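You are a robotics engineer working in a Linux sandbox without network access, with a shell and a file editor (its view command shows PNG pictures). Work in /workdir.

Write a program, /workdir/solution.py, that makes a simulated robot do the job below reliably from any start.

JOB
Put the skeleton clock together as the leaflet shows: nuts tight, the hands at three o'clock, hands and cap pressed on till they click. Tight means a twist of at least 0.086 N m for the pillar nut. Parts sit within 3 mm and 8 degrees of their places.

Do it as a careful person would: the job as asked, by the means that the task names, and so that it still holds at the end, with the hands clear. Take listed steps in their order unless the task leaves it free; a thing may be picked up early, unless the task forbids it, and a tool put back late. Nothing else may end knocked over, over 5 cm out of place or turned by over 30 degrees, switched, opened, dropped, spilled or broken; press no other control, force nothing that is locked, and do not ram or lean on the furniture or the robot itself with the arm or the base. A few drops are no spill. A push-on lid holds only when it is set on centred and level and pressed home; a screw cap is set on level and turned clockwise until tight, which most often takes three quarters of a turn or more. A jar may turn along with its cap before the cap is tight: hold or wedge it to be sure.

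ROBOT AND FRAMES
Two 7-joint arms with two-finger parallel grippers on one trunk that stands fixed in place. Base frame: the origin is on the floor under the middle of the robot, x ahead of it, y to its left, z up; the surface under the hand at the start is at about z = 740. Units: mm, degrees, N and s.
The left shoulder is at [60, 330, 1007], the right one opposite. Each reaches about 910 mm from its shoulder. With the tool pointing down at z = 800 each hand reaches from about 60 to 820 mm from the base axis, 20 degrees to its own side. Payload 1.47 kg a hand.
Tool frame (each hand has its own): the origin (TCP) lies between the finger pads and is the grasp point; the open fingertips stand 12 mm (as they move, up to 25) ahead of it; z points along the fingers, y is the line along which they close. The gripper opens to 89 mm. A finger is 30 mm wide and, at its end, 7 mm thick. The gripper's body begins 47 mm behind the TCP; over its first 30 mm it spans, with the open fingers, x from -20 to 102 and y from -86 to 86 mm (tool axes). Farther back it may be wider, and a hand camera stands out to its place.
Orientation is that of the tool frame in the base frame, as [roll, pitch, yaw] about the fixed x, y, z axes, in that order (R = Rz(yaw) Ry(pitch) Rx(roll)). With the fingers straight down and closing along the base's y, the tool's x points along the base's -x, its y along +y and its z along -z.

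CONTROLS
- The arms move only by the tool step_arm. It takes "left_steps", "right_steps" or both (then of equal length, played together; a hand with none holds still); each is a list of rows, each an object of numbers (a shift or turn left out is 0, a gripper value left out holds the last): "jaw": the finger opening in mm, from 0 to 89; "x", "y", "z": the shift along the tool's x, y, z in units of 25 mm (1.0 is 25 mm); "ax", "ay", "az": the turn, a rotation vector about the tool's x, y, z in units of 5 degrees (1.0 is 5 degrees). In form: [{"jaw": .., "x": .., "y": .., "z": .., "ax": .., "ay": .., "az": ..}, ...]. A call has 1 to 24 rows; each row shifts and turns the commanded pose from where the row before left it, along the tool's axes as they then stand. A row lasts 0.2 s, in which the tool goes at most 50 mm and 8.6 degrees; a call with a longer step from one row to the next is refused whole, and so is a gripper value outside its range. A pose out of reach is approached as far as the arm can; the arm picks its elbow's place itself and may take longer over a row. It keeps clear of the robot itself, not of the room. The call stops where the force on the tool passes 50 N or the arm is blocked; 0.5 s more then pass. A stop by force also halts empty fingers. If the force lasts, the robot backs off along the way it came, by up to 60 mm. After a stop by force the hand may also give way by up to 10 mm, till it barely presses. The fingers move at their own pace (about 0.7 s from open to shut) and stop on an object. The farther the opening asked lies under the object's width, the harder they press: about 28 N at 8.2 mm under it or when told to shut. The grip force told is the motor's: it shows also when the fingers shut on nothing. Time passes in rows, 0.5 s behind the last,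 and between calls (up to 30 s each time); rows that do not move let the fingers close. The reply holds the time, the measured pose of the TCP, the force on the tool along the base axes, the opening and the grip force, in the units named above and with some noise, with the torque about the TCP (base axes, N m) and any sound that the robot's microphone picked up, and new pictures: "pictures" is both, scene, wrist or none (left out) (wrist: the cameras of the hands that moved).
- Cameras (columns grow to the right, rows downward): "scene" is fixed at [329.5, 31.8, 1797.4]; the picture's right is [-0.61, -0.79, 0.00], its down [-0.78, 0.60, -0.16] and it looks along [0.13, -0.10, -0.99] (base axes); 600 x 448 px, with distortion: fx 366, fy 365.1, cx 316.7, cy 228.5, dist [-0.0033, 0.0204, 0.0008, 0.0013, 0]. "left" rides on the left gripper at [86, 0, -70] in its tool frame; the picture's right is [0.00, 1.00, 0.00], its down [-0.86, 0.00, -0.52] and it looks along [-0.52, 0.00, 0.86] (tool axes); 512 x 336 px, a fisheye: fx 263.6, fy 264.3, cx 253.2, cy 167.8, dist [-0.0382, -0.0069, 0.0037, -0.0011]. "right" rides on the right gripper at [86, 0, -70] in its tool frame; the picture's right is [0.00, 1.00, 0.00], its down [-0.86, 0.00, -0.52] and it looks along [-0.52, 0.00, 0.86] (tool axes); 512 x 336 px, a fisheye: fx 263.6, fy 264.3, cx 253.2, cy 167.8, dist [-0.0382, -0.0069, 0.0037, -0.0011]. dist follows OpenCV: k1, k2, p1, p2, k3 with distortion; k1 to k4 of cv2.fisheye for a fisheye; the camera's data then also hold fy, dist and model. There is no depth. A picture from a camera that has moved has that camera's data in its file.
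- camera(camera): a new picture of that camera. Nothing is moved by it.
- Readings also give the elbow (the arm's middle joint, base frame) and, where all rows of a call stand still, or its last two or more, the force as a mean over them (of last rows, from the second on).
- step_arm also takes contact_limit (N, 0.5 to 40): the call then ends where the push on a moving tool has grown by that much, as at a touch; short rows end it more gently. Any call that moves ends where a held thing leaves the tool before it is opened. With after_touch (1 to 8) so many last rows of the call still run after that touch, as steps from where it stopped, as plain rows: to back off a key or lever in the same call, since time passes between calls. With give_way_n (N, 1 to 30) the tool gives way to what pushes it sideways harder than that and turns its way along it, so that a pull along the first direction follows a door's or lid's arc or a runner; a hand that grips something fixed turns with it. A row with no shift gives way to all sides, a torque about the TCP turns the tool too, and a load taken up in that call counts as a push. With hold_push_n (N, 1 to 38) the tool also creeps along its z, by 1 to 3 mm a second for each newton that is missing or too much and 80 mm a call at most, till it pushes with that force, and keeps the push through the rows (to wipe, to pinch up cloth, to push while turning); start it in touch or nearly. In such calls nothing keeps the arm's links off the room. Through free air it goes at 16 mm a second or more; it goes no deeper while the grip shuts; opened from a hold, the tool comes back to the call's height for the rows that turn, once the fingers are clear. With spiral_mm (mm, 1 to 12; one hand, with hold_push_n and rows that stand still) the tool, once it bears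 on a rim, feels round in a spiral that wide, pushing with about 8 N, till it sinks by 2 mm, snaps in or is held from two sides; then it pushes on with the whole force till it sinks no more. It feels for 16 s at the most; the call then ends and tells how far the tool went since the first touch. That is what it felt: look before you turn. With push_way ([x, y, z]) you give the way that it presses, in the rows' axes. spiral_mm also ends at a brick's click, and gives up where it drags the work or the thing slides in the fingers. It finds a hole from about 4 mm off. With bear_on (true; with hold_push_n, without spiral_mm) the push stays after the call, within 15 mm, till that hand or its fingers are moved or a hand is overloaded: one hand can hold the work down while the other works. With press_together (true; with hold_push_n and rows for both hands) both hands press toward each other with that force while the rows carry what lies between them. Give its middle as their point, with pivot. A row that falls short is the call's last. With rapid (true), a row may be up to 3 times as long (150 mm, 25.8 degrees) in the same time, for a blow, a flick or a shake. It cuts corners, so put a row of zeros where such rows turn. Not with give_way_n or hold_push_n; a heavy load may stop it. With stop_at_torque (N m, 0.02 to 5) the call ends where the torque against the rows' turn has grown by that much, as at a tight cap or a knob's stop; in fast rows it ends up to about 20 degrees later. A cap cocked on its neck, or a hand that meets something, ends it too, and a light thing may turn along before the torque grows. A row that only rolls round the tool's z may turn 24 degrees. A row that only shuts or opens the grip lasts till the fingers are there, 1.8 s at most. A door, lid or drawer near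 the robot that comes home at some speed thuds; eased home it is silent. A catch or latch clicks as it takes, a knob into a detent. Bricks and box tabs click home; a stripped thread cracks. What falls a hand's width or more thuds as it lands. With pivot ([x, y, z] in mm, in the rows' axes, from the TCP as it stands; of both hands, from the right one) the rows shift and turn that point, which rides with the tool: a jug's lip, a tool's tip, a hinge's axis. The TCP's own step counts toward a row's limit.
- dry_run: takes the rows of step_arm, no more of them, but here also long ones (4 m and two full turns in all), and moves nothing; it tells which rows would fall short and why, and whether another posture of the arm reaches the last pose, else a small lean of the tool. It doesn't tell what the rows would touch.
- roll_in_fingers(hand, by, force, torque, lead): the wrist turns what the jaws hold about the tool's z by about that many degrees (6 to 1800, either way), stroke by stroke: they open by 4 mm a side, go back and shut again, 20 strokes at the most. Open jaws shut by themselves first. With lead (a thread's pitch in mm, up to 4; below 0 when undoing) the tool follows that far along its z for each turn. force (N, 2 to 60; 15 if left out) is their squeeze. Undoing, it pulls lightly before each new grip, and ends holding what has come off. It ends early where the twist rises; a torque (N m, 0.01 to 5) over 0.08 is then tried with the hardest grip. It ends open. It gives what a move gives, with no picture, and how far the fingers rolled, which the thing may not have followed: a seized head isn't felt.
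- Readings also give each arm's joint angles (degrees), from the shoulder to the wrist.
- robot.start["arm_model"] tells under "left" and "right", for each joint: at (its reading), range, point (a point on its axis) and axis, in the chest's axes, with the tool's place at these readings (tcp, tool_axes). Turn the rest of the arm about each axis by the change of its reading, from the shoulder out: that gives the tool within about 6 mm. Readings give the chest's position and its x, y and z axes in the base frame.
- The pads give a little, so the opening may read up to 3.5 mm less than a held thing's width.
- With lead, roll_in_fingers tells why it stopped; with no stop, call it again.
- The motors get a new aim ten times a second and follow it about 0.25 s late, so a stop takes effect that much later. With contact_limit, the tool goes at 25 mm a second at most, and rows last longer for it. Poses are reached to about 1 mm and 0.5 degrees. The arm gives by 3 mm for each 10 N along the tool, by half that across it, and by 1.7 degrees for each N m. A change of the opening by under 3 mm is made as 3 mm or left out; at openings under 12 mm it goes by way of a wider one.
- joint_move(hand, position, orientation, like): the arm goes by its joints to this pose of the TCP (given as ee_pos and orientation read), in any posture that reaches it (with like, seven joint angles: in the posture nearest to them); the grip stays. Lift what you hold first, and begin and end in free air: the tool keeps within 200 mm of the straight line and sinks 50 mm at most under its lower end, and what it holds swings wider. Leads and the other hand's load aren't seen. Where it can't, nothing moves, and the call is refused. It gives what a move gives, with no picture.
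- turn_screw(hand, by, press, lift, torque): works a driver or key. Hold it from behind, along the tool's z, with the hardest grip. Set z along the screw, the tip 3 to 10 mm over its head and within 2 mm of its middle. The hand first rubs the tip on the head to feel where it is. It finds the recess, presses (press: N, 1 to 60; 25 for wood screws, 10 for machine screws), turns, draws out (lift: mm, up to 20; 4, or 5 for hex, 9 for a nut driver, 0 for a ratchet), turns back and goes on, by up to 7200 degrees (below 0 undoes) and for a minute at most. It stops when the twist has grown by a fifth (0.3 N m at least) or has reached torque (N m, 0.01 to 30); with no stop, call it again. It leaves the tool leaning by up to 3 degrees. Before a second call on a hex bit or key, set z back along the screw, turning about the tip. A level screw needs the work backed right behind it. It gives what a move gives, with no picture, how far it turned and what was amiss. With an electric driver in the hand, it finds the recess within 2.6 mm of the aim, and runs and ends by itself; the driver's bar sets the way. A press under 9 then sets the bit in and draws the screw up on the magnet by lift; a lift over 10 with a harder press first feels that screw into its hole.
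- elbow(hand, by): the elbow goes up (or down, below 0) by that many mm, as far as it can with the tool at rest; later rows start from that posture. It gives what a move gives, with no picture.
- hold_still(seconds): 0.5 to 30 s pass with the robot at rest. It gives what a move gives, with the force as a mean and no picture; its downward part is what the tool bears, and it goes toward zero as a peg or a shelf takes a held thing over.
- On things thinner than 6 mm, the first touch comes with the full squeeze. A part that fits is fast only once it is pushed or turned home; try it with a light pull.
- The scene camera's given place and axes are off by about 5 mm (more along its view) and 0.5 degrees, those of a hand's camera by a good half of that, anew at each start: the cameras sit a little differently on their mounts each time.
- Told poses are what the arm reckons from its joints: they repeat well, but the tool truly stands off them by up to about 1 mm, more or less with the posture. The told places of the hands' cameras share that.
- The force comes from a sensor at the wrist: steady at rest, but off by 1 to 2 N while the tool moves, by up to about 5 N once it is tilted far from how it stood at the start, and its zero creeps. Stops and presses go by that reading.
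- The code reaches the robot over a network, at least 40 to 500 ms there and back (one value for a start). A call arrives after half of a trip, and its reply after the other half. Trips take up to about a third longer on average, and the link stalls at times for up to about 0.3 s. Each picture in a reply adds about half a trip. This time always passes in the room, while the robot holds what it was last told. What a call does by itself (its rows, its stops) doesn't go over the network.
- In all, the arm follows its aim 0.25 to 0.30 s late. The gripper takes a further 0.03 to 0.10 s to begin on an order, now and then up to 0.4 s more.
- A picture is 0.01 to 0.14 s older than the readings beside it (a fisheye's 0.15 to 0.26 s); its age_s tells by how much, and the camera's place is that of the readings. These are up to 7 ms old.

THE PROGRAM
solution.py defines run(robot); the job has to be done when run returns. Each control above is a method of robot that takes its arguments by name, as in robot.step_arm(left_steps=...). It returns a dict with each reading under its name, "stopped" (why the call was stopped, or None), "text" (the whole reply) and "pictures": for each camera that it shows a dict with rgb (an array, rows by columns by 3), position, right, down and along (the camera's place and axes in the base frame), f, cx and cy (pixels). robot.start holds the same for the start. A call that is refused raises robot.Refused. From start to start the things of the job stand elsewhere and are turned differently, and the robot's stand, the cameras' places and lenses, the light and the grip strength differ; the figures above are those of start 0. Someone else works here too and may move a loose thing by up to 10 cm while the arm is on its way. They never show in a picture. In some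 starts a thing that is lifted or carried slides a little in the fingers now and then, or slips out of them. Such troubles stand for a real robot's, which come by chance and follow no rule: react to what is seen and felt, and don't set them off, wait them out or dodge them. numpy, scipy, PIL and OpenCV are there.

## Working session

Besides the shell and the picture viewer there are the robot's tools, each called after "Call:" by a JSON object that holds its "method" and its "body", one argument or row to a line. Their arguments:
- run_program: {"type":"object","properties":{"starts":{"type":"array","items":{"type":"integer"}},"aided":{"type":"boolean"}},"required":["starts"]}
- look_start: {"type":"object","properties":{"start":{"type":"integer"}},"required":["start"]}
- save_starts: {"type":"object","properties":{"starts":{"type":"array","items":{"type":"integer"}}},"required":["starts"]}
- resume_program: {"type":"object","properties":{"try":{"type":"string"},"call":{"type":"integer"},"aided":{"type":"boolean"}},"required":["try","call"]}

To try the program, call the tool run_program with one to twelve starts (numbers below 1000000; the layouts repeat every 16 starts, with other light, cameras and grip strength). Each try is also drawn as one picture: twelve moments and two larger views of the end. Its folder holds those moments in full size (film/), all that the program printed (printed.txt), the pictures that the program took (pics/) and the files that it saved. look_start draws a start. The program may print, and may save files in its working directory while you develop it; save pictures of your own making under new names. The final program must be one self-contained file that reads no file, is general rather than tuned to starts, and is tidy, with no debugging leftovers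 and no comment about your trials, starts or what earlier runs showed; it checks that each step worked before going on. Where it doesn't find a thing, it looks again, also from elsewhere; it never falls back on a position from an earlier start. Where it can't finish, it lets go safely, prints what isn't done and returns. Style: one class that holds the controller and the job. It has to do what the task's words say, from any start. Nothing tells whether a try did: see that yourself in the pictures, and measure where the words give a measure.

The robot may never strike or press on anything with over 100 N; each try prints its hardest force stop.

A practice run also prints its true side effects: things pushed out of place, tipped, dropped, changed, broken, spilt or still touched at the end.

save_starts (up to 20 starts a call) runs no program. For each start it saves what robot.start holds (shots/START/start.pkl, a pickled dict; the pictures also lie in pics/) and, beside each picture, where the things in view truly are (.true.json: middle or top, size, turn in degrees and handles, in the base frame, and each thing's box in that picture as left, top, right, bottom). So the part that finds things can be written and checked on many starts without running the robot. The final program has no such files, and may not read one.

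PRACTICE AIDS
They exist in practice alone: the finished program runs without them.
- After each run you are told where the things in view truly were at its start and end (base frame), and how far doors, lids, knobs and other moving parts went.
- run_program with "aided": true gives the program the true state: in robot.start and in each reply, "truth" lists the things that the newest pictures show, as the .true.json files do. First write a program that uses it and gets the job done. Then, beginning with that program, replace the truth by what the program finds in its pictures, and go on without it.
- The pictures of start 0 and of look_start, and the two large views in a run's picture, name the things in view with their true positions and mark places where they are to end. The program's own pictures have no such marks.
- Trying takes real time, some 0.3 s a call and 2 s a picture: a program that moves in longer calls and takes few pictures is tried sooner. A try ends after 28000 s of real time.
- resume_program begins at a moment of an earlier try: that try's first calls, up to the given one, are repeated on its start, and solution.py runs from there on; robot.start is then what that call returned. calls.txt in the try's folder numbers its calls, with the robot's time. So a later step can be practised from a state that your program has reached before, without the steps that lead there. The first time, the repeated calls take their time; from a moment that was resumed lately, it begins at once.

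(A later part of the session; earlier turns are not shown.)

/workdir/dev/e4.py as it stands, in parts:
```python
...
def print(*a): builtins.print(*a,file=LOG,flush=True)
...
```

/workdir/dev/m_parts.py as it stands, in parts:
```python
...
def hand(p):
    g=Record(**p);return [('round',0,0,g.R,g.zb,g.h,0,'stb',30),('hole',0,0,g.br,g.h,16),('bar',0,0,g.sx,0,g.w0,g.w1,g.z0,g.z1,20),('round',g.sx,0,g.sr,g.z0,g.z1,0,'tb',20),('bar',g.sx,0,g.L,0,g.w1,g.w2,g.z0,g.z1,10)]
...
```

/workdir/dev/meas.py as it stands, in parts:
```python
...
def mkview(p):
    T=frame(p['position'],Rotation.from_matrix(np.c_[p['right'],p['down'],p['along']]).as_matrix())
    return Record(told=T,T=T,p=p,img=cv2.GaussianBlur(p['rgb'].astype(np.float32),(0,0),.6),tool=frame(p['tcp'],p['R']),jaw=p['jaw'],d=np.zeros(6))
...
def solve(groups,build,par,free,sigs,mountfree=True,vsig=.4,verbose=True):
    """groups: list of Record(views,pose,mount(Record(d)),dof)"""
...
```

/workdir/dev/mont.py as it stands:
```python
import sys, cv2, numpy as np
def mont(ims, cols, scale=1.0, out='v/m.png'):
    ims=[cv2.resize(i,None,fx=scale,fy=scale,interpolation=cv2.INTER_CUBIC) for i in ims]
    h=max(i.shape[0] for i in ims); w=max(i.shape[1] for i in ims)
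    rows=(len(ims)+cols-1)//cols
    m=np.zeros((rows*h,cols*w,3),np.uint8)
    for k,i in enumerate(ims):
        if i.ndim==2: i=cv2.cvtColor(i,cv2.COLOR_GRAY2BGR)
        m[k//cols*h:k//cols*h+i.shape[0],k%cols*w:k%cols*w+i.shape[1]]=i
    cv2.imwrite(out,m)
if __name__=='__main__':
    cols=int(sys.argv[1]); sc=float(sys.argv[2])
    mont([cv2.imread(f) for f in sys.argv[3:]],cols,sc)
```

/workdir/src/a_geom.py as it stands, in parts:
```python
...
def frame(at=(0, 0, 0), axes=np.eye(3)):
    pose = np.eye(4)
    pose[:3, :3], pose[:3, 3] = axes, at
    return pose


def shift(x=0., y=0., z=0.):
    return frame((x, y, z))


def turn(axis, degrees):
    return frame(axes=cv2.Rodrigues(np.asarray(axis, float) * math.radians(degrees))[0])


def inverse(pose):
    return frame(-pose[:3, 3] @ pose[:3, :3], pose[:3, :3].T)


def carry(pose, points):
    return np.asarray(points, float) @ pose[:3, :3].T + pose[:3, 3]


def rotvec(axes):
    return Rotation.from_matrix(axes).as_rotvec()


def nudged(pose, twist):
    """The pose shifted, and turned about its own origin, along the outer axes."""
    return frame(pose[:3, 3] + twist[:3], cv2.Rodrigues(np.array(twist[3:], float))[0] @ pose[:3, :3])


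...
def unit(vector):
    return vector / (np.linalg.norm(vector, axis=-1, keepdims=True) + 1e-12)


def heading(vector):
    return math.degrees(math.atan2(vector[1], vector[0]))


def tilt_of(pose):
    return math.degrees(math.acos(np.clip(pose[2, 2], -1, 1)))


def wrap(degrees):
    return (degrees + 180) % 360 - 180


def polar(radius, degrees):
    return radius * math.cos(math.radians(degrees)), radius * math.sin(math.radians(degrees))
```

```bash
cd /workdir && cat > src/b_arm.py <<'EOF'


# ---------------------------------------------------------------- arms and hands

SIDE = {'left': 1, 'right': -1}
SHOULDER = {hand: np.array([60., 330. * side, 1007.]) for hand, side in SIDE.items()}
ARM_LENGTH, WRIST_BACK, WRIST_ASIDE = 649., 247., 76.
HOME_JOINTS = [0., -45., 0., 148., 0., 77., 0.]
ROLL_LIMIT = 150.
CAMERA_AT, CAMERA_PITCH = np.array([86., 0., -70.]), 31.2
PAD_END = 24.4
WIDE_OPEN = 89.

# Boxes round the hand's rigid body in the tool frame: low corner, high corner.
HAND_BODY = np.array([[[-26, -52, -75], [38, 52, -47]],        # palm
                      [[-62, -52, -150], [40, 52, -75]],       # drive
                      [[70, -19, -104], [113, 19, -57]],       # camera
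                      [[35, -12, -132], [85, 12, -90]],        # its bracket
                      [[-46, -46, -205], [46, 46, -150]],      # flange
                      [[-62, -62, -300], [62, 62, -205]]], float)


def downward(at, yaw, lean=(0., 0., 0.)):
    """A tool pose: fingers down, camera toward the heading `yaw`, then leant by a rotation vector."""
    cos, sin = polar(1, yaw)
    return nudged(frame(at, [[cos, sin, 0], [sin, -cos, 0], [0, 0, -1]]), np.r_[0, 0, 0, lean])


def bearing(hand, tool):
    return heading(tool[:3, 3] - WRIST_BACK * tool[:3, 2] - SHOULDER[hand])


def coordinates(hand, tool):
    """Place, lean and yaw of a tool pose, the yaw counted so that it never wraps within the wrist's range."""
    lean = unit(np.cross(-Z, tool[:3, 2])) * math.acos(np.clip(-tool[2, 2], -1, 1))
    yaw, ahead = heading(nudged(tool, np.r_[0, 0, 0, -lean])[:, 0]), bearing(hand, tool)
    return np.r_[tool[:3, 3], lean, ahead + wrap(yaw - ahead)]


def roll_of(hand, tool):
    return coordinates(hand, tool)[6] - bearing(hand, tool)


def spare_reach(hand, tool):
    """By how many mm the arm could stretch further at this pose."""
    back = SHOULDER[hand] - tool[:3, 3] + WRIST_BACK * tool[:3, 2]
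    along = back @ tool[:3, 2]
    across = math.sqrt(max(back @ back - along ** 2, 0))
    stretch = math.hypot(along, across - WRIST_ASIDE)
    return min(ARM_LENGTH - stretch, stretch - 150)


def reachable(hand, tool, spare=6.):
    return spare_reach(hand, tool) > spare and abs(roll_of(hand, tool)) < ROLL_LIMIT


def drawn_in(hand, tool):
    """The pose, brought level toward the shoulder until it is in reach."""
    inward = unit((SHOULDER[hand] - tool[:3, 3]) * (1, 1, 0))
    for _ in range(40):
        if spare_reach(hand, tool) > 10:
            break
        tool = shift(*5 * inward) @ tool
    return tool


def between(hand, start, goal, step=45., swing=8.):
    """Poses from start (left out) to goal, at most `step` mm and `swing` degrees apart."""
    first, last = coordinates(hand, start), coordinates(hand, goal)
    change = last - first
    angle = math.hypot(math.degrees(np.linalg.norm(change[3:6])), change[6])
    count = max(1, math.ceil(np.linalg.norm(change[:3]) / step), math.ceil(angle / swing))
    return [downward(c[:3], c[6], c[3:6]) for c in first + np.outer(np.arange(1, count + 1) / count, change)]


def rows_through(start, poses):
    rows = []
    for pose in poses:
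        step = inverse(start) @ pose
        values = np.r_[step[:3, 3] / 25, np.degrees(rotvec(step[:3, :3])) / 5]
        rows.append(dict(zip(('x', 'y', 'z', 'ax', 'ay', 'az'), values.tolist())))
        start = pose
    return rows


def hand_boxes(jaw):
    """Boxes round the fingers at this opening, then those round the hand's body."""
    tip, pad = min(math.sqrt(55 ** 2 - (jaw / 2 - 9) ** 2) - 30.6, PAD_END), jaw / 2
    finger = np.array([[[-15.5, pad, tip - 13], [15.5, pad + 7.5, tip]],
                       [[-16, pad, tip - 38], [16, pad + 12, tip - 13]],
                       [[-20, pad - 1, tip - 55], [20, pad + 20, tip - 38]],
                       [[-20, 7, -50], [20, pad + 36, tip - 46]]])
    return np.concatenate([finger, np.sort(finger * (1, -1, 1), axis=1), HAND_BODY])


def corners(boxes):
    return np.stack([np.c_[boxes[:, i, 0], boxes[:, j, 1], boxes[:, k, 2]]
                     for i in (0, 1) for j in (0, 1) for k in (0, 1)], 1).reshape(-1, 3)


def box_distance(boxes, points):
    """Least distance from the points to the boxes; below zero if one lies inside."""
    if not len(points):
        return np.inf
    excess = np.abs(points[:, None] - boxes.mean(1)) - (boxes[:, 1] - boxes[:, 0]) / 2
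    return (np.linalg.norm(np.maximum(excess, 0), axis=2) + np.minimum(excess.max(2), 0)).min()


def behind_boxes(boxes, points, eye):
    """Which points are hidden from the eye by one of the boxes."""
    times = (boxes[None] - points[:, None, None]) / (eye - points + 1e-9)[:, None, None]
    enter, leave = times.min(2).max(2), times.max(2).min(2)
    return ((enter < leave) & (leave > .005) & (enter < 1)).any(1)
EOF
cat > src/c_shapes.py <<'EOF'


# ---------------------------------------------------------------- shapes

def disc(radius, low, high, at=(0, 0), hole=0., edges='top foot side'):
    """An upright cylinder or ring; `edges` names those that show in pictures."""
    return Record(start=at, end=at, radii=(radius, radius), low=low, high=high, hole=hole, edges=edges)


def bar(start, end, radius, low, high, end_radius=None, edges='top foot'):
    """A flat bar with upright flanks, `radius` being half its width."""
    return Record(start=start, end=end, radii=(radius, end_radius or radius), low=low, high=high, hole=0.,
                  edges=edges)


def ring_of(radius, spacing):
    """Evenly spread directions round a circle, and the arc that each stands for."""
    count = max(8, round(2 * math.pi * radius / spacing))
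    angles = (np.arange(count) + .5) * 2 * math.pi / count
    return np.c_[np.cos(angles), np.sin(angles), np.zeros(count)], 2 * math.pi * radius / count


def spread(low, high, spacing):
    count = max(1, round((high - low) / spacing))
    return low + (np.arange(count) + .5) * (high - low) / count, (high - low) / count


def flanks(solid, spacing):
    """The solid's ground plan as pieces: points, outward normals, length per point, whether it is the hole."""
    start, end = np.r_[solid.start, 0.], np.r_[solid.end, 0.]
    length = np.linalg.norm(end - start)
    if length:
        along, each = spread(0, length, spacing)
        radius = np.interp(along, (0, length), solid.radii)[:, None]
        axis = unit(end - start)
        for side in (np.cross(Z, axis), np.cross(axis, Z)):
            yield start + np.outer(along, axis) + radius * side, np.tile(side, (len(along), 1)), each, False
        return
    for radius, sign in ((solid.radii[0], 1), (solid.hole, -1)):
        if radius:
            outward, each = ring_of(radius, spacing)
            yield start + radius * outward, sign * outward, each, sign < 0


def shape_of(solids, spacing=2.5):
    """Samples a union of solids: `rims` and `sides` for finding it in pictures, `cloud` for keeping clear."""
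    shape = Record(solids=solids, **{key: np.array([getattr(solid, key) for solid in solids], float)
                                     for key in ('start', 'end', 'radii', 'low', 'high', 'hole')})
    rims, sides, cloud = [], [np.zeros((0, 5))], []
    for solid in solids:
        for points, normals, each, inner in flanks(solid, spacing):
            for name, height, up in (('top', solid.high, 1), ('foot', solid.low, -1)):
                if name in solid.edges or (inner and up > 0 and solid.edges):
                    rims.append(np.c_[points + height * Z, normals, np.tile((up, each), (len(points), 1))])
        if 'side' in solid.edges and solid.high - solid.low > 4:
            heights, each = spread(solid.low, solid.high, spacing)
            sides.append([(*solid.start, height, solid.radii[0], each) for height in heights])
        heights = np.linspace(solid.low, solid.high, 2 + int((solid.high - solid.low) / 9))
        cloud += [points + height * Z for points, *_ in flanks(solid, 5) for height in heights]
    rims = np.vstack(rims)
    beside = rims[:, :3] + .4 * rims[:, 3:6] - .3 * rims[:, 6:7] * Z
    above = rims[:, :3] + .4 * rims[:, 6:7] * Z + .1 * rims[:, 3:6]
    shape.rims = rims[~within(shape, beside) & ~within(shape, above)]
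    shape.sides, shape.cloud = np.vstack(sides), np.vstack(cloud)
    shape.middle = (shape.cloud.min(0) + shape.cloud.max(0)) / 2
    shape.extent = np.linalg.norm(shape.cloud - shape.middle, axis=1).max()
    return shape


def off_axis(shape, points):
    """Per point and solid: how far the point (in plan) is from the solid's axis, and the radius there."""
    axis, offset = shape.end - shape.start, points - shape.start
    share = np.clip((offset * axis).sum(-1) / ((axis * axis).sum(-1) + 1e-9), 0, 1)
    radius = shape.radii[:, 0] + share * (shape.radii[:, 1] - shape.radii[:, 0])
    return np.linalg.norm(offset - share[..., None] * axis, axis=-1), radius


def within(shape, points, margin=0.):
    distance, radius = off_axis(shape, points[:, None, :2])
    height = points[:, 2:]
    return ((distance < radius + margin) & (distance >= shape.hole - margin)
            & (height > shape.low - margin) & (height < shape.high + margin)).any(1)


def behind_shape(shape, points, eye, margin=-.25):
    """Which points the shape, grown by the margin, hides from the eye (all in the shape's frame)."""
    ray = eye - points + 1e-9
    times = [(height - points[:, 2:]) / ray[:, 2:] for height in (shape.low - margin, shape.high + margin)]
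    enter, leave = np.maximum(np.minimum(*times), 0), np.minimum(np.maximum(*times), 1)
    origin, way = points[:, None, :2], ray[:, None, :2]
    nearest = (((shape.start + shape.end) / 2 - origin) * way).sum(-1) / (way * way).sum(-1)
    distance, radius = off_axis(shape, origin + way * np.clip(nearest, enter, leave)[..., None])
    farthest = np.maximum(*(np.linalg.norm(origin + way * time[..., None] - shape.start, axis=-1)
                            for time in (enter, leave)))
    return ((enter < leave) & (distance < radius + margin) & (farthest > shape.hole - margin)).any(1)


def outline(shape, eye):
    """Points, tangents and lengths of the shape's edges as seen from the eye (in the shape's frame)."""
    rims, sides = shape.rims, shape.sides
    sight = eye - rims[:, :3]
    rims = rims[((sight * rims[:, 3:6]).sum(1) > 0) | (sight[:, 2] * rims[:, 6] > 0)]
    sight = (eye - sides[:, :3]) * (1, 1, 0)
    cosine = np.minimum(sides[:, 3:4] / (np.linalg.norm(sight, axis=1, keepdims=True) + 1e-9), 1)
    toward, across = cosine * unit(sight), np.sqrt(1 - cosine ** 2) * np.cross(Z, unit(sight))
    points = np.vstack([rims[:, :3]] + [sides[:, :3] + sides[:, 3:4] * (toward + s * across) for s in (1, -1)])
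    tangents = np.vstack([np.cross(Z, rims[:, 3:6]), np.tile(Z, (2 * len(sides), 1))])
    lengths = np.r_[rims[:, 7], sides[:, 4], sides[:, 4]]
    seen = ~behind_shape(shape, points, eye)
    return points[seen], tangents[seen], lengths[seen]
EOF
cat > src/d_kit.py <<'EOF'


# ---------------------------------------------------------------- the kit
# Clock frame: origin on the table under the centre pin, x to three o'clock, y to twelve, z up.
# A part's frame lies at the foot of its bore and is parallel to the clock's once the part is fitted.

TABLE = 740.
BOARD = 748.
PINS = {'barrel': (0, -36.4), 'copper': (31.35, 12.1), 'escape': (17.1, 37.55), 'anchor': (-13.15, 40.4)}
PILLARS = [(0, 66.6), (56.5, -28.2), (-56.5, -28.2)]
DIAL_POSTS = [polar(72.6, angle) for angle in (15, -75, 165)]
PLATE_PIN = (-24.4, -12.3)
FLOOR, PIN_TOP, STUD_TOP, POST_TOP, CENTRE_TOP = 19.1, 59.8, 73., 88., 115.


def clock_back():
    rim = [bar(polar(94.6, angle - 22.5), polar(94.6, angle + 22.5), 5, 0, 15.9, edges='top')
           for angle in range(0, 360, 45)]
    solids = rim + [disc(88.5, 0, 15.9, edges=''), disc(82.4, 15.9, FLOOR, edges='top')]
    solids += [disc(2.1, FLOOR, PIN_TOP - 1, at, edges='side') for at in PINS.values()]
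    solids += [disc(2.3, FLOOR, CENTRE_TOP - 1, edges='side')]
    for at in PILLARS:
        solids += [disc(5.5, FLOOR, 60, at, edges='top side'), disc(2.6, 60, STUD_TOP, at, edges='side')]
    for at in DIAL_POSTS:
        solids += [disc(5, FLOOR, 80, at, edges='top side'), disc(1.9, 80, POST_TOP, at, edges='side')]
    return shape_of(solids, 4)


def tube(low, high, radius=6.):
    return disc(radius, low, high, hole=2.4, edges='top side')


def wheel(radius, inner, top, height=39.):
    return shape_of([tube(0, height), disc(radius, top - 2, top, hole=inner, edges='top')])


def pointer(direction, length, spade_at, spade):
    return shape_of([disc(6.7, 0, 8.6, hole=2.3),
                     bar((0, 0), polar(length, direction), 1.9, 0, 1.5, end_radius=.75, edges='top'),
                     disc(spade, 0, 1.5, polar(spade_at, direction), edges='top')])


def front_plate():
    solids = [disc(11.3, 0, 3.9, hole=2.3, edges='top'), disc(2.1, 3.9, 16.5, PLATE_PIN, edges='side')]
    for at in PILLARS:
        solids += [bar(np.multiply(at, .16), np.multiply(at, .84), 7.65, 0, 3.9, edges='top'),
                   disc(11, 0, 3.9, at, hole=2.4, edges='top')]
    for name, at in PINS.items():
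        root = (0, at[1]) if name in ('escape', 'anchor') else np.multiply(at, .3)
        solids += [bar(root, at, 7.6, 0, 3.9, edges='top'), disc(7.6, 0, 3.9, at, edges='top')]
    return shape_of(solids, 3)


CLOCK = clock_back()
SHAPES = {
    'spring barrel': shape_of([tube(13, 39), disc(21.3, 3, 13, edges='top side'), disc(26.6, 0, 3, edges='top')]),
    'great wheel': wheel(24, 20.6, 17.9),
    'copper wheel': wheel(20.1, 16.5, 23),
    'escape wheel': wheel(15.6, 11.9, 28.2),
    'blued anchor': shape_of([disc(6, 0, 39, hole=2.4), disc(7.5, 26.2, 28.4, hole=5.9, edges='top')]
                             + [bar((3, 3.7 * s), (11.4, 14 * s), 2.3, 26.2, 28.4, edges='top') for s in (1, -1)]),
    'front plate': front_plate(),
    'pillar nut': shape_of([disc(10, 0, 11, hole=2.4)]),
    'small wheel': shape_of([tube(1.5, 13.5), disc(15.7, 0, 1.5, edges='top')]),
    'hour wheel': wheel(19.1, 15.3, 5.9, 24.8),
    'enamel dial': shape_of([disc(85.5, 0, 8.2, hole=54.6, edges='top')]
                            + [disc(1.9, 8, 8.7, at, edges='top') for at in DIAL_POSTS], 5),
    'hour hand': pointer(0, 48, 34.2, 5.2),
    'minute hand': pointer(90, 74.5, 52, 3.9),
    'centre cap': shape_of([disc(6.5, 0, 7.2, edges='foot side'), disc(5.7, 7.2, 11.6, edges='top')], 2),
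}
EOF
cat > src/e_vision.py <<'EOF'


# ---------------------------------------------------------------- pictures

LOOSE = np.r_[30, 30, 30, .5, .5, .5]          # spreads of a pose, mm and radians
STANDING = np.r_[30, 30, .2, .002, .002, .5]
ARM_NOISE = np.r_[.2, .2, .2, .001, .001, .001]
MOUNT_NOISE = np.r_[3, 3, 3, .01, .01, .01]


def view_from(picture, tool, jaw, mount):
    """A picture with its lens and pose; `mount` corrects the camera's told place."""
    axes = np.c_[picture['right'], picture['down'], picture['along']]
    told = frame(picture['position'], Rotation.from_matrix(axes).as_matrix())
    return Record(image=cv2.GaussianBlur(picture['rgb'].astype(np.float32), (0, 0), .6), told=told,
                  pose=told @ mount, tool=tool, jaw=jaw, lens=picture['dist'], edges=None,
                  focus=np.array([picture['f'], picture['fy']]), centre=np.array([picture['cx'], picture['cy']]))


def project(view, points):
    local = (points - view.pose[:3, 3]) @ view.pose[:3, :3]
    radius = np.hypot(local[..., 0], local[..., 1]) + 1e-9
    angle = np.minimum(np.arctan2(radius, local[..., 2]), 1.4)
    bent = angle * np.polyval(np.r_[view.lens[::-1], 1], angle ** 2)
    return view.centre + view.focus * local[..., :2] * (bent / radius)[..., None]


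def in_sight(view, points):
    """Which points lie in the picture and aren't hidden by the camera's own hand."""
    pixels, size = project(view, points), np.array(view.image.shape[1::-1])
    inside = ((pixels > 4) & (pixels < size - 5)).all(1) & (np.linalg.norm(pixels - view.centre, axis=1) < 250)
    into = inverse(view.tool)
    boxes = hand_boxes(view.jaw)[:9] + np.array([[-1, 0, -1], [1, 0, .5]])
    return inside & ~behind_boxes(boxes, carry(into, points), carry(into, view.pose[:3, 3]))


def expected_edges(view, shape, pose, others=()):
    """The shape's edges that the view should show: points, pixels, normals in the picture, lengths in pixels."""
    eye = view.pose[:3, 3]
    points, tangents, lengths = outline(shape, carry(inverse(pose), eye))
    points, tangents = carry(pose, points), tangents @ pose[:3, :3].T
    seen = in_sight(view, points)
    for other in others:
        into = inverse(other.pose)
        seen[seen] = ~behind_shape(other.shape, carry(into, points[seen]), carry(into, eye), .1)
    points, tangents, lengths = points[seen], tangents[seen], lengths[seen]
    pixels = project(view, points)
    along = (project(view, points + .1 * tangents) - pixels) * 10
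    return points, pixels, unit(along)[:, ::-1] * (-1, 1), lengths * np.linalg.norm(along, axis=1)


def nearest_edges(view, pixels, normals, span):
    """Per sample: the offset along its normal to the likeliest edge within a few spans, and a trust from 0 to 1."""
    steps = np.arange(-int(5 * span + 2), int(5 * span + 2) + 1) / 2
    lines = pixels[:, None] + normals[:, None] * steps[:, None]
    aside = normals[:, None, ::-1] * (-1.2, 1.2)
    strips = [cv2.remap(view.image, (lines + k * aside).astype(np.float32), None, cv2.INTER_LINEAR) for k in (-1, 0, 1)]
    profile = sum(strips) / 3
    scale = np.linalg.norm(profile[:, 1:-1], axis=2) * .3 + 30
    slope = np.linalg.norm(profile[:, 2:] - profile[:, :-2], axis=2) / scale
    cross = np.linalg.norm(strips[2] - strips[0], axis=2)[:, 1:-1] / scale / 2.4
    before, here, after, steps = slope[:, :-2], slope[:, 1:-1], slope[:, 2:], steps[2:-2]
    merit = (here >= before) * (here > after) * np.minimum(here, .6) * np.exp(-(steps / span) ** 2 / 2)
    best = np.arange(len(pixels)), merit.argmax(1)
    bend = np.minimum(before[best] - 2 * here[best] + after[best], -1e-6)
    offset = steps[best[1]] + np.clip((before[best] - after[best]) / bend / 4, -.25, .25)
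    strength = np.maximum(here[best] - .7 * cross[:, 1:-1][best], 0) * (merit[best] > 0)
    return offset, strength ** 2 / (strength ** 2 + .1 ** 2) / (1 + (offset / span / 1.3) ** 2) ** 2


def edge_equations(view, shape, pose, span, others):
    """Normal equations for a nudge of the pose toward one view's edges, and the edge length found and expected."""
    points, pixels, normals, lengths = expected_edges(view, shape, pose, others)
    if len(points) < 4:
        return np.zeros((6, 6)), np.zeros(6), 0., 0.
    offset, trust = nearest_edges(view, pixels, normals, span)
    moves = np.stack([((project(view, points + .1 * axis) - pixels) * normals).sum(1) * 10 for axis in (X, Y, Z)], 1)
    moves = np.c_[moves, np.cross(points - pose[:3, 3], moves)]
    weight = trust * np.minimum(lengths / 5, 1) / (.3 + .3 * span) ** 2
    matrix, vector = moves.T @ (moves * weight[:, None]), moves.T @ (offset * weight)
    slack = np.eye(6) + matrix * ARM_NOISE ** 2
    return np.linalg.solve(slack, matrix), np.linalg.solve(slack, vector), trust @ lengths, lengths.sum()


def twist_between(start, pose):
    return np.r_[pose[:3, 3] - start[:3, 3], rotvec(pose[:3, :3] @ start[:3, :3].T)]


def fit(shape, guess, views, spread, others=(), spans=(3, 2, 1.4, 1, 1), axes=np.eye(3), start=None):
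    """Refines a pose on the views' edges. `spread` tells how far off the guess may be, along the given axes.

    The result holds the pose, the edge length expected in pixels and the share of it that was found."""
    axes = np.kron(np.eye(2), axes)
    prior, pose = axes @ np.diag(1 / spread ** 2) @ axes.T, guess if start is None else start
    for span in spans:
        matrix, vector, found, length = (sum(terms) for terms in zip(
            *(edge_equations(view, shape, pose, span, others) for view in views)))
        pose = nudged(pose, np.linalg.solve(matrix + prior, vector - prior @ twist_between(guess, pose)))
    return Record(pose=pose, length=length, share=found / (length + 1e-9),
                  doubt=np.sqrt(np.diag(np.linalg.inv(matrix + prior))))


def calibrate(shape, guess, views):
    """Fits a standing shape together with the camera's mount; gives both and sets the views' poses."""
    pose, mount = guess, np.eye(4)
    prior = np.diag(1 / np.r_[STANDING, MOUNT_NOISE] ** 2)
    for span in (6, 4, 3, 2, 2, 1.4, 1.4, 1, 1, 1):
        matrix, vector = prior.copy(), -prior @ np.r_[twist_between(guess, pose), twist_between(np.eye(4), mount)]
        for view in views:
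            view.pose = view.told @ mount
            lever = np.cross(pose[:3, 3] - view.pose[:3, 3], np.eye(3))
            ride = np.block([[np.eye(3), lever], [np.zeros((3, 3)), np.eye(3)]]) @ np.kron(np.eye(2), view.told[:3, :3])
            both = np.c_[np.eye(6), -ride]
            own_matrix, own_vector, *_ = edge_equations(view, shape, pose, span, ())
            matrix, vector = matrix + both.T @ own_matrix @ both, vector + both.T @ own_vector
        change = np.linalg.solve(matrix, vector)
        pose, mount = nudged(pose, change[:6]), nudged(mount, change[6:])
    for view in views:
        view.pose = view.told @ mount
    return pose, mount
EOF
cat > dev/lib.py <<'EOF'
import glob,pickle,sys,time,json
sys.path.insert(0,'/workdir/dev')
for f in sorted(glob.glob('/workdir/src/[a-f]_*.py')): exec(compile(open(f).read(),f,'exec'))
from mont import mont
np.set_printoptions(precision=2,suppress=True,linewidth=170)
def oldviews(path,tag=None,hand=None):
    out=[]
    for p in pickle.load(open(path,'rb')):
        if p['hand']=='scene' or (tag and p['tag']!=tag) or (hand and p['hand']!=hand): continue
        v=view_from(p,frame(p['tcp'],p['R']),p['jaw'],np.eye(4)); v.p=p; v.hand=p['hand']; out.append(v)
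    return out
def overlay(v,items,sc=3,pad=8,others=(),crop=True):
    im=cv2.resize(v.image.astype(np.uint8)[...,::-1],None,fx=sc,fy=sc,interpolation=cv2.INTER_CUBIC);U=[]
    for shape,pose in items:
        P,u,n,L=expected_edges(v,shape,pose,others)
        if not len(u): continue
        off,w=nearest_edges(v,u,n,1);U.append(u)
        for a,ww in zip((u+.5)*sc-.5,w): cv2.circle(im,tuple(a.round().astype(int)),1 if sc>2 else 0,(0,255,0) if ww>.3 else (0,0,255),-1)
    if crop and U:
        u=np.vstack(U);lo=np.maximum((u.min(0)-pad)*sc,0).astype(int);hi=((u.max(0)+pad)*sc).astype(int);im=im[lo[1]:hi[1],lo[0]:hi[0]]
    return im[::-1,::-1].copy()
def fitto(im,w,h):
    s=min(w/im.shape[1],h/im.shape[0]);return cv2.resize(im,None,fx=s,fy=s,interpolation=cv2.INTER_AREA if s<1 else cv2.INTER_CUBIC)
def true_pose(t):
    sh=CLOCK if t['name']=='clock back' else SHAPES[t['name']]
    R=turn(Z,t['yaw']);p=np.array(t['centre'])-R[:3,:3]@sh.middle
    if not t['tilt']: p[2]=t['foot_top_z'][0]
    return frame(p,R[:3,:3])
EOF
cat > dev/t1.py <<'EOF'
from lib import *
for run,hand in(('006_start0','left'),('006_start0','right'),('005_start3','right')):
    V=oldviews(f'runs/{run}/shots.pkl','clock',hand)
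    t=[t for t in V[0].p['truth'] if t['name']=='clock back'][0]
    t0=time.time();pose,m=calibrate(CLOCK,true_pose(t),V);print(len(V),t['centre'],t['yaw'],pose[:3,3],heading(pose[:,0]),m[:3,3],np.degrees(rotvec(m[:3,:3])),time.time()-t0)
    for v in V:
        r=fit(CLOCK,pose,[v],STANDING);print('   ',r.pose[:3,3]-pose[:3,3],round(heading(r.pose[:,0]),2),round(r.share,2),round(r.length),r.doubt[:3])
ims=[]
for v in oldviews('runs/005_start3/shots.pkl',None,'right'): pass
A=oldviews('runs/005_start3/shots.pkl',None,'right');print(set(v.p['tag'] for v in A))
for v in A: v.pose=v.told@m
for name in SHAPES:
    W=[v for v in A if v.p['tag']==name]
    if not W: continue
    ts=[t for t in W[0].p['truth'] if t['name']==name];c=W[0].pose[:3,3]+W[0].pose[:3,2]*130
    t=min(ts,key=lambda t:np.linalg.norm(t['centre']-c))
    t0=time.time();r=fit(SHAPES[name],true_pose(t),W,LOOSE);print(name,len(W),r.pose[:3,3],true_pose(t)[:3,3],round(tilt_of(r.pose),1),round(r.share,2),round(time.time()-t0,2))
    for v in W[:2]+W[-1:]: ims.append(fitto(overlay(v,[(SHAPES[name],r.pose)],4),250,250))
mont(ims,6,1)
EOF
export OMP_NUM_THREADS=1 OPENBLAS_NUM_THREADS=1; python dev/t1.py
```

```text
7 [582.0, 1.0, 797.0] -89.0 [580.5    1.72 739.89] -88.95222370211046 [-1.38 -0.76 -3.36] [-0.53 -0.13 -0.15] 0.5214314460754395
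    [ 0.01  0.03 -0.01] -88.88 0.65 1448 [0.21 0.21 0.16]
    [ 0.07 -0.38  0.12] -88.95 0.56 1779 [0.21 0.22 0.16]
    [-0.08 -0.11 -0.06] -88.97 0.56 1949 [0.23 0.21 0.16]
    [-0.29  0.01 -0.1 ] -88.95 0.65 1446 [0.21 0.21 0.16]
    [0.18 0.19 0.02] -89.07 0.57 1820 [0.22 0.22 0.16]
    [0.07 0.21 0.07] -88.92 0.54 1991 [0.21 0.24 0.16]
    [0.2  0.14 0.06] -88.99 0.57 1824 [0.22 0.22 0.16]
7 [582.0, 1.0, 797.0] -89.0 [583.08   2.06 740.14] -88.98808707206172 [-0.13 -4.27 -1.36] [-0.37 -0.03  0.19] 0.5228559970855713
    [-0.09  0.08  0.  ] -89.05 0.69 1465 [0.21 0.21 0.16]
    [-0.1  -0.35 -0.03] -89.0 0.58 1842 [0.22 0.22 0.16]
    [-0.14  0.13 -0.18] -88.85 0.62 2009 [0.21 0.23 0.16]
    [0.17 0.09 0.1 ] -89.02 0.69 1465 [0.21 0.21 0.16]
    [-0.08 -0.09  0.08] -89.04 0.59 1782 [0.21 0.22 0.16]
    [ 0.6  -0.14 -0.02] -88.89 0.63 1956 [0.23 0.21 0.16]
    [-0.15  0.19  0.15] -89.02 0.58 1771 [0.21 0.22 0.16]Traceback (most recent call last):
  File "/workdir/dev/t1.py", line 4, in <module>
    t=[t for t in V[0].p['truth'] if t['name']=='clock back'][0]
                  ~^^^
IndexError: list index out of range
```

```bash
cd /workdir && sed -i "s/t=\[t for t in V\[0\].p\['truth'\] if t\['name'\]=='clock back'\]\[0\]/t=[t for v in V for t in v.p['truth'] if t['name']=='clock back'][0]/; s/ts=\[t for t in W\[0\].p\['truth'\] if t\['name'\]==name\]/ts=[t for v in W for t in v.p['truth'] if t['name']==name]/" dev/t1.py; export OMP_NUM_THREADS=1 OPENBLAS_NUM_THREADS=1; python dev/t1.py | tail -n +17
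```

```text
Traceback (most recent call last):
  File "/workdir/dev/t1.py", line 4, in <module>
    t=[t for v in V for t in v.p['truth'] if t['name']=='clock back'][0]
      ~~~~~~~~~~~~~~~~~~~~~~~~~~~~~~~~~~~~~~~~~~~~~~~~~~~~~~~~~~~~~~~^^^
IndexError: list index out of range
```

```bash
cd /workdir && export OMP_NUM_THREADS=1 OPENBLAS_NUM_THREADS=1; python -c "
import pickle,collections
for r in('005_start2','005_start3'):
    S=pickle.load(open(f'runs/{r}/shots.pkl','rb'));print(collections.Counter((s['hand'],s['tag']) for s in S))
"
```

```text
Counter({('left', 'enamel dial'): 12, ('left', 'clock back'): 11, ('left', 'front plate'): 10, ('right', 'great wheel'): 9, ('right', 'blued anchor'): 9, ('right', 'hour wheel'): 9, ('right', 'jaw'): 9, ('left', 'escape wheel'): 9, ('right', 'clock back'): 7, ('right', 'copper wheel'): 6})
Counter({('right', 'spring barrel'): 9, ('right', 'centre cap'): 9, ('right', 'hour hand'): 9, ('right', 'jaw'): 9, ('right', 'small wheel'): 8, ('right', 'clock back'): 7, ('right', 'pillar nut'): 6})
```

```bash
cd /workdir && cat > dev/t1.py <<'EOF'
from lib import *
ims=[]
for run,hand in(('005_start2','left'),('005_start2','right'),('005_start3','right')):
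    A=oldviews(f'runs/{run}/shots.pkl',None,hand);V=[v for v in A if v.p['tag']=='clock back']
    t=[t for v in V for t in v.p['truth'] if t['name']=='clock back'][0]
    pose,m=calibrate(CLOCK,true_pose(t),V);print(len(V),t['centre'],t['yaw'],pose[:3,3],heading(pose[:,0]),m[:3,3],np.degrees(rotvec(m[:3,:3])))
    for v in A: v.pose=v.told@m
    for name in SHAPES:
        W=[v for v in A if v.p['tag']==name]
        if not W: continue
        ts=[t for v in W for t in v.p['truth'] if t['name']==name];c=W[0].pose[:3,3]+W[0].pose[:3,2]*130
        t=min(ts,key=lambda t:np.linalg.norm(t['centre']-c))
        t0=time.time();r=fit(SHAPES[name],true_pose(t),W,LOOSE);print(name,len(W),r.pose[:3,3],true_pose(t)[:3,3],round(tilt_of(r.pose),1),round(r.share,2),round(time.time()-t0,2))
        print('      ',np.array([fit(SHAPES[name],r.pose,[v],STANDING).pose[:2,3]-r.pose[:2,3] for v in W]).std(0))
        for v in W[:1]+W[-1:]: ims.append(fitto(overlay(v,[(SHAPES[name],r.pose)],4),250,250))
mont(ims,6,1)
EOF
export OMP_NUM_THREADS=1 OPENBLAS_NUM_THREADS=1; python dev/t1.py
```

```text
11 [595.0, 101.0, 797.0] -92.0 [594.73 101.41 740.09] -91.55809418793557 [-0.88 -2.08 -1.21] [-0.14 -0.01 -0.46]
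escape wheel 9 [410.98  90.97 739.87] [411.  91. 740.] 0.4 0.52 0.06
       [0.68 0.25]
front plate 10 [644.26 305.42 752.24] [645.2  305.71 752.  ] 0.0 0.72 0.13
       [0.22 0.48]
enamel dial 12 [500.66 302.84 752.7 ] [501.   302.98 752.  ] 0.3 0.63 0.12
       [0.72 0.47]
7 [595.0, 101.0, 797.0] -92.0 [594.31 101.16 739.98] -91.78615692350053 [-0.88 -0.2   4.82] [-0.24  0.07  0.01]
great wheel 9 [ 587.18 -293.6   739.88] [ 588. -294.  740.] 0.0 0.59 0.07
       [0.13 0.13]
copper wheel 6 [ 671.78 -225.04  739.89] [ 671.92 -225.01  740.  ] 0.1 0.57 0.04
       [0.3  0.23]
blued anchor 9 [367.2  -89.16 739.95] [365.55 -90.93 740.  ] 0.7 0.59 0.05
       [0.43 0.54]
hour wheel 9 [352.48   0.74 739.92] [353.   1. 740.] 0.4 0.64 0.06
       [0.24 0.29]
7 [618.0, 48.0, 797.0] -92.0 [617.69  47.82 739.97] -91.76039923735789 [ 0.1  -1.96 -1.16] [-0.25  0.48  0.38]
spring barrel 9 [418.65  19.75 739.74] [418.98  19.06 740.  ] 0.3 0.53 0.07
       [0.24 0.31]
pillar nut 6 [ 677.77 -230.79  747.72] [ 678.11 -230.91  748.  ] 1.3 0.64 0.03
       [0.65 0.5 ]
small wheel 8 [ 591.14 -218.97  747.57] [ 591. -219.  748.] 1.6 0.62 0.04
       [0.27 0.29]
hour hand 9 [562.33 -73.3  747.78] [561.95 -74.44 748.  ] 1.9 0.62 0.05
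       [0.41 0.82]
centre cap 9 [ 492.9  -210.71  739.89] [ 493. -211.  740.] 0.4 0.61 0.04
       [0.5  0.26]
```

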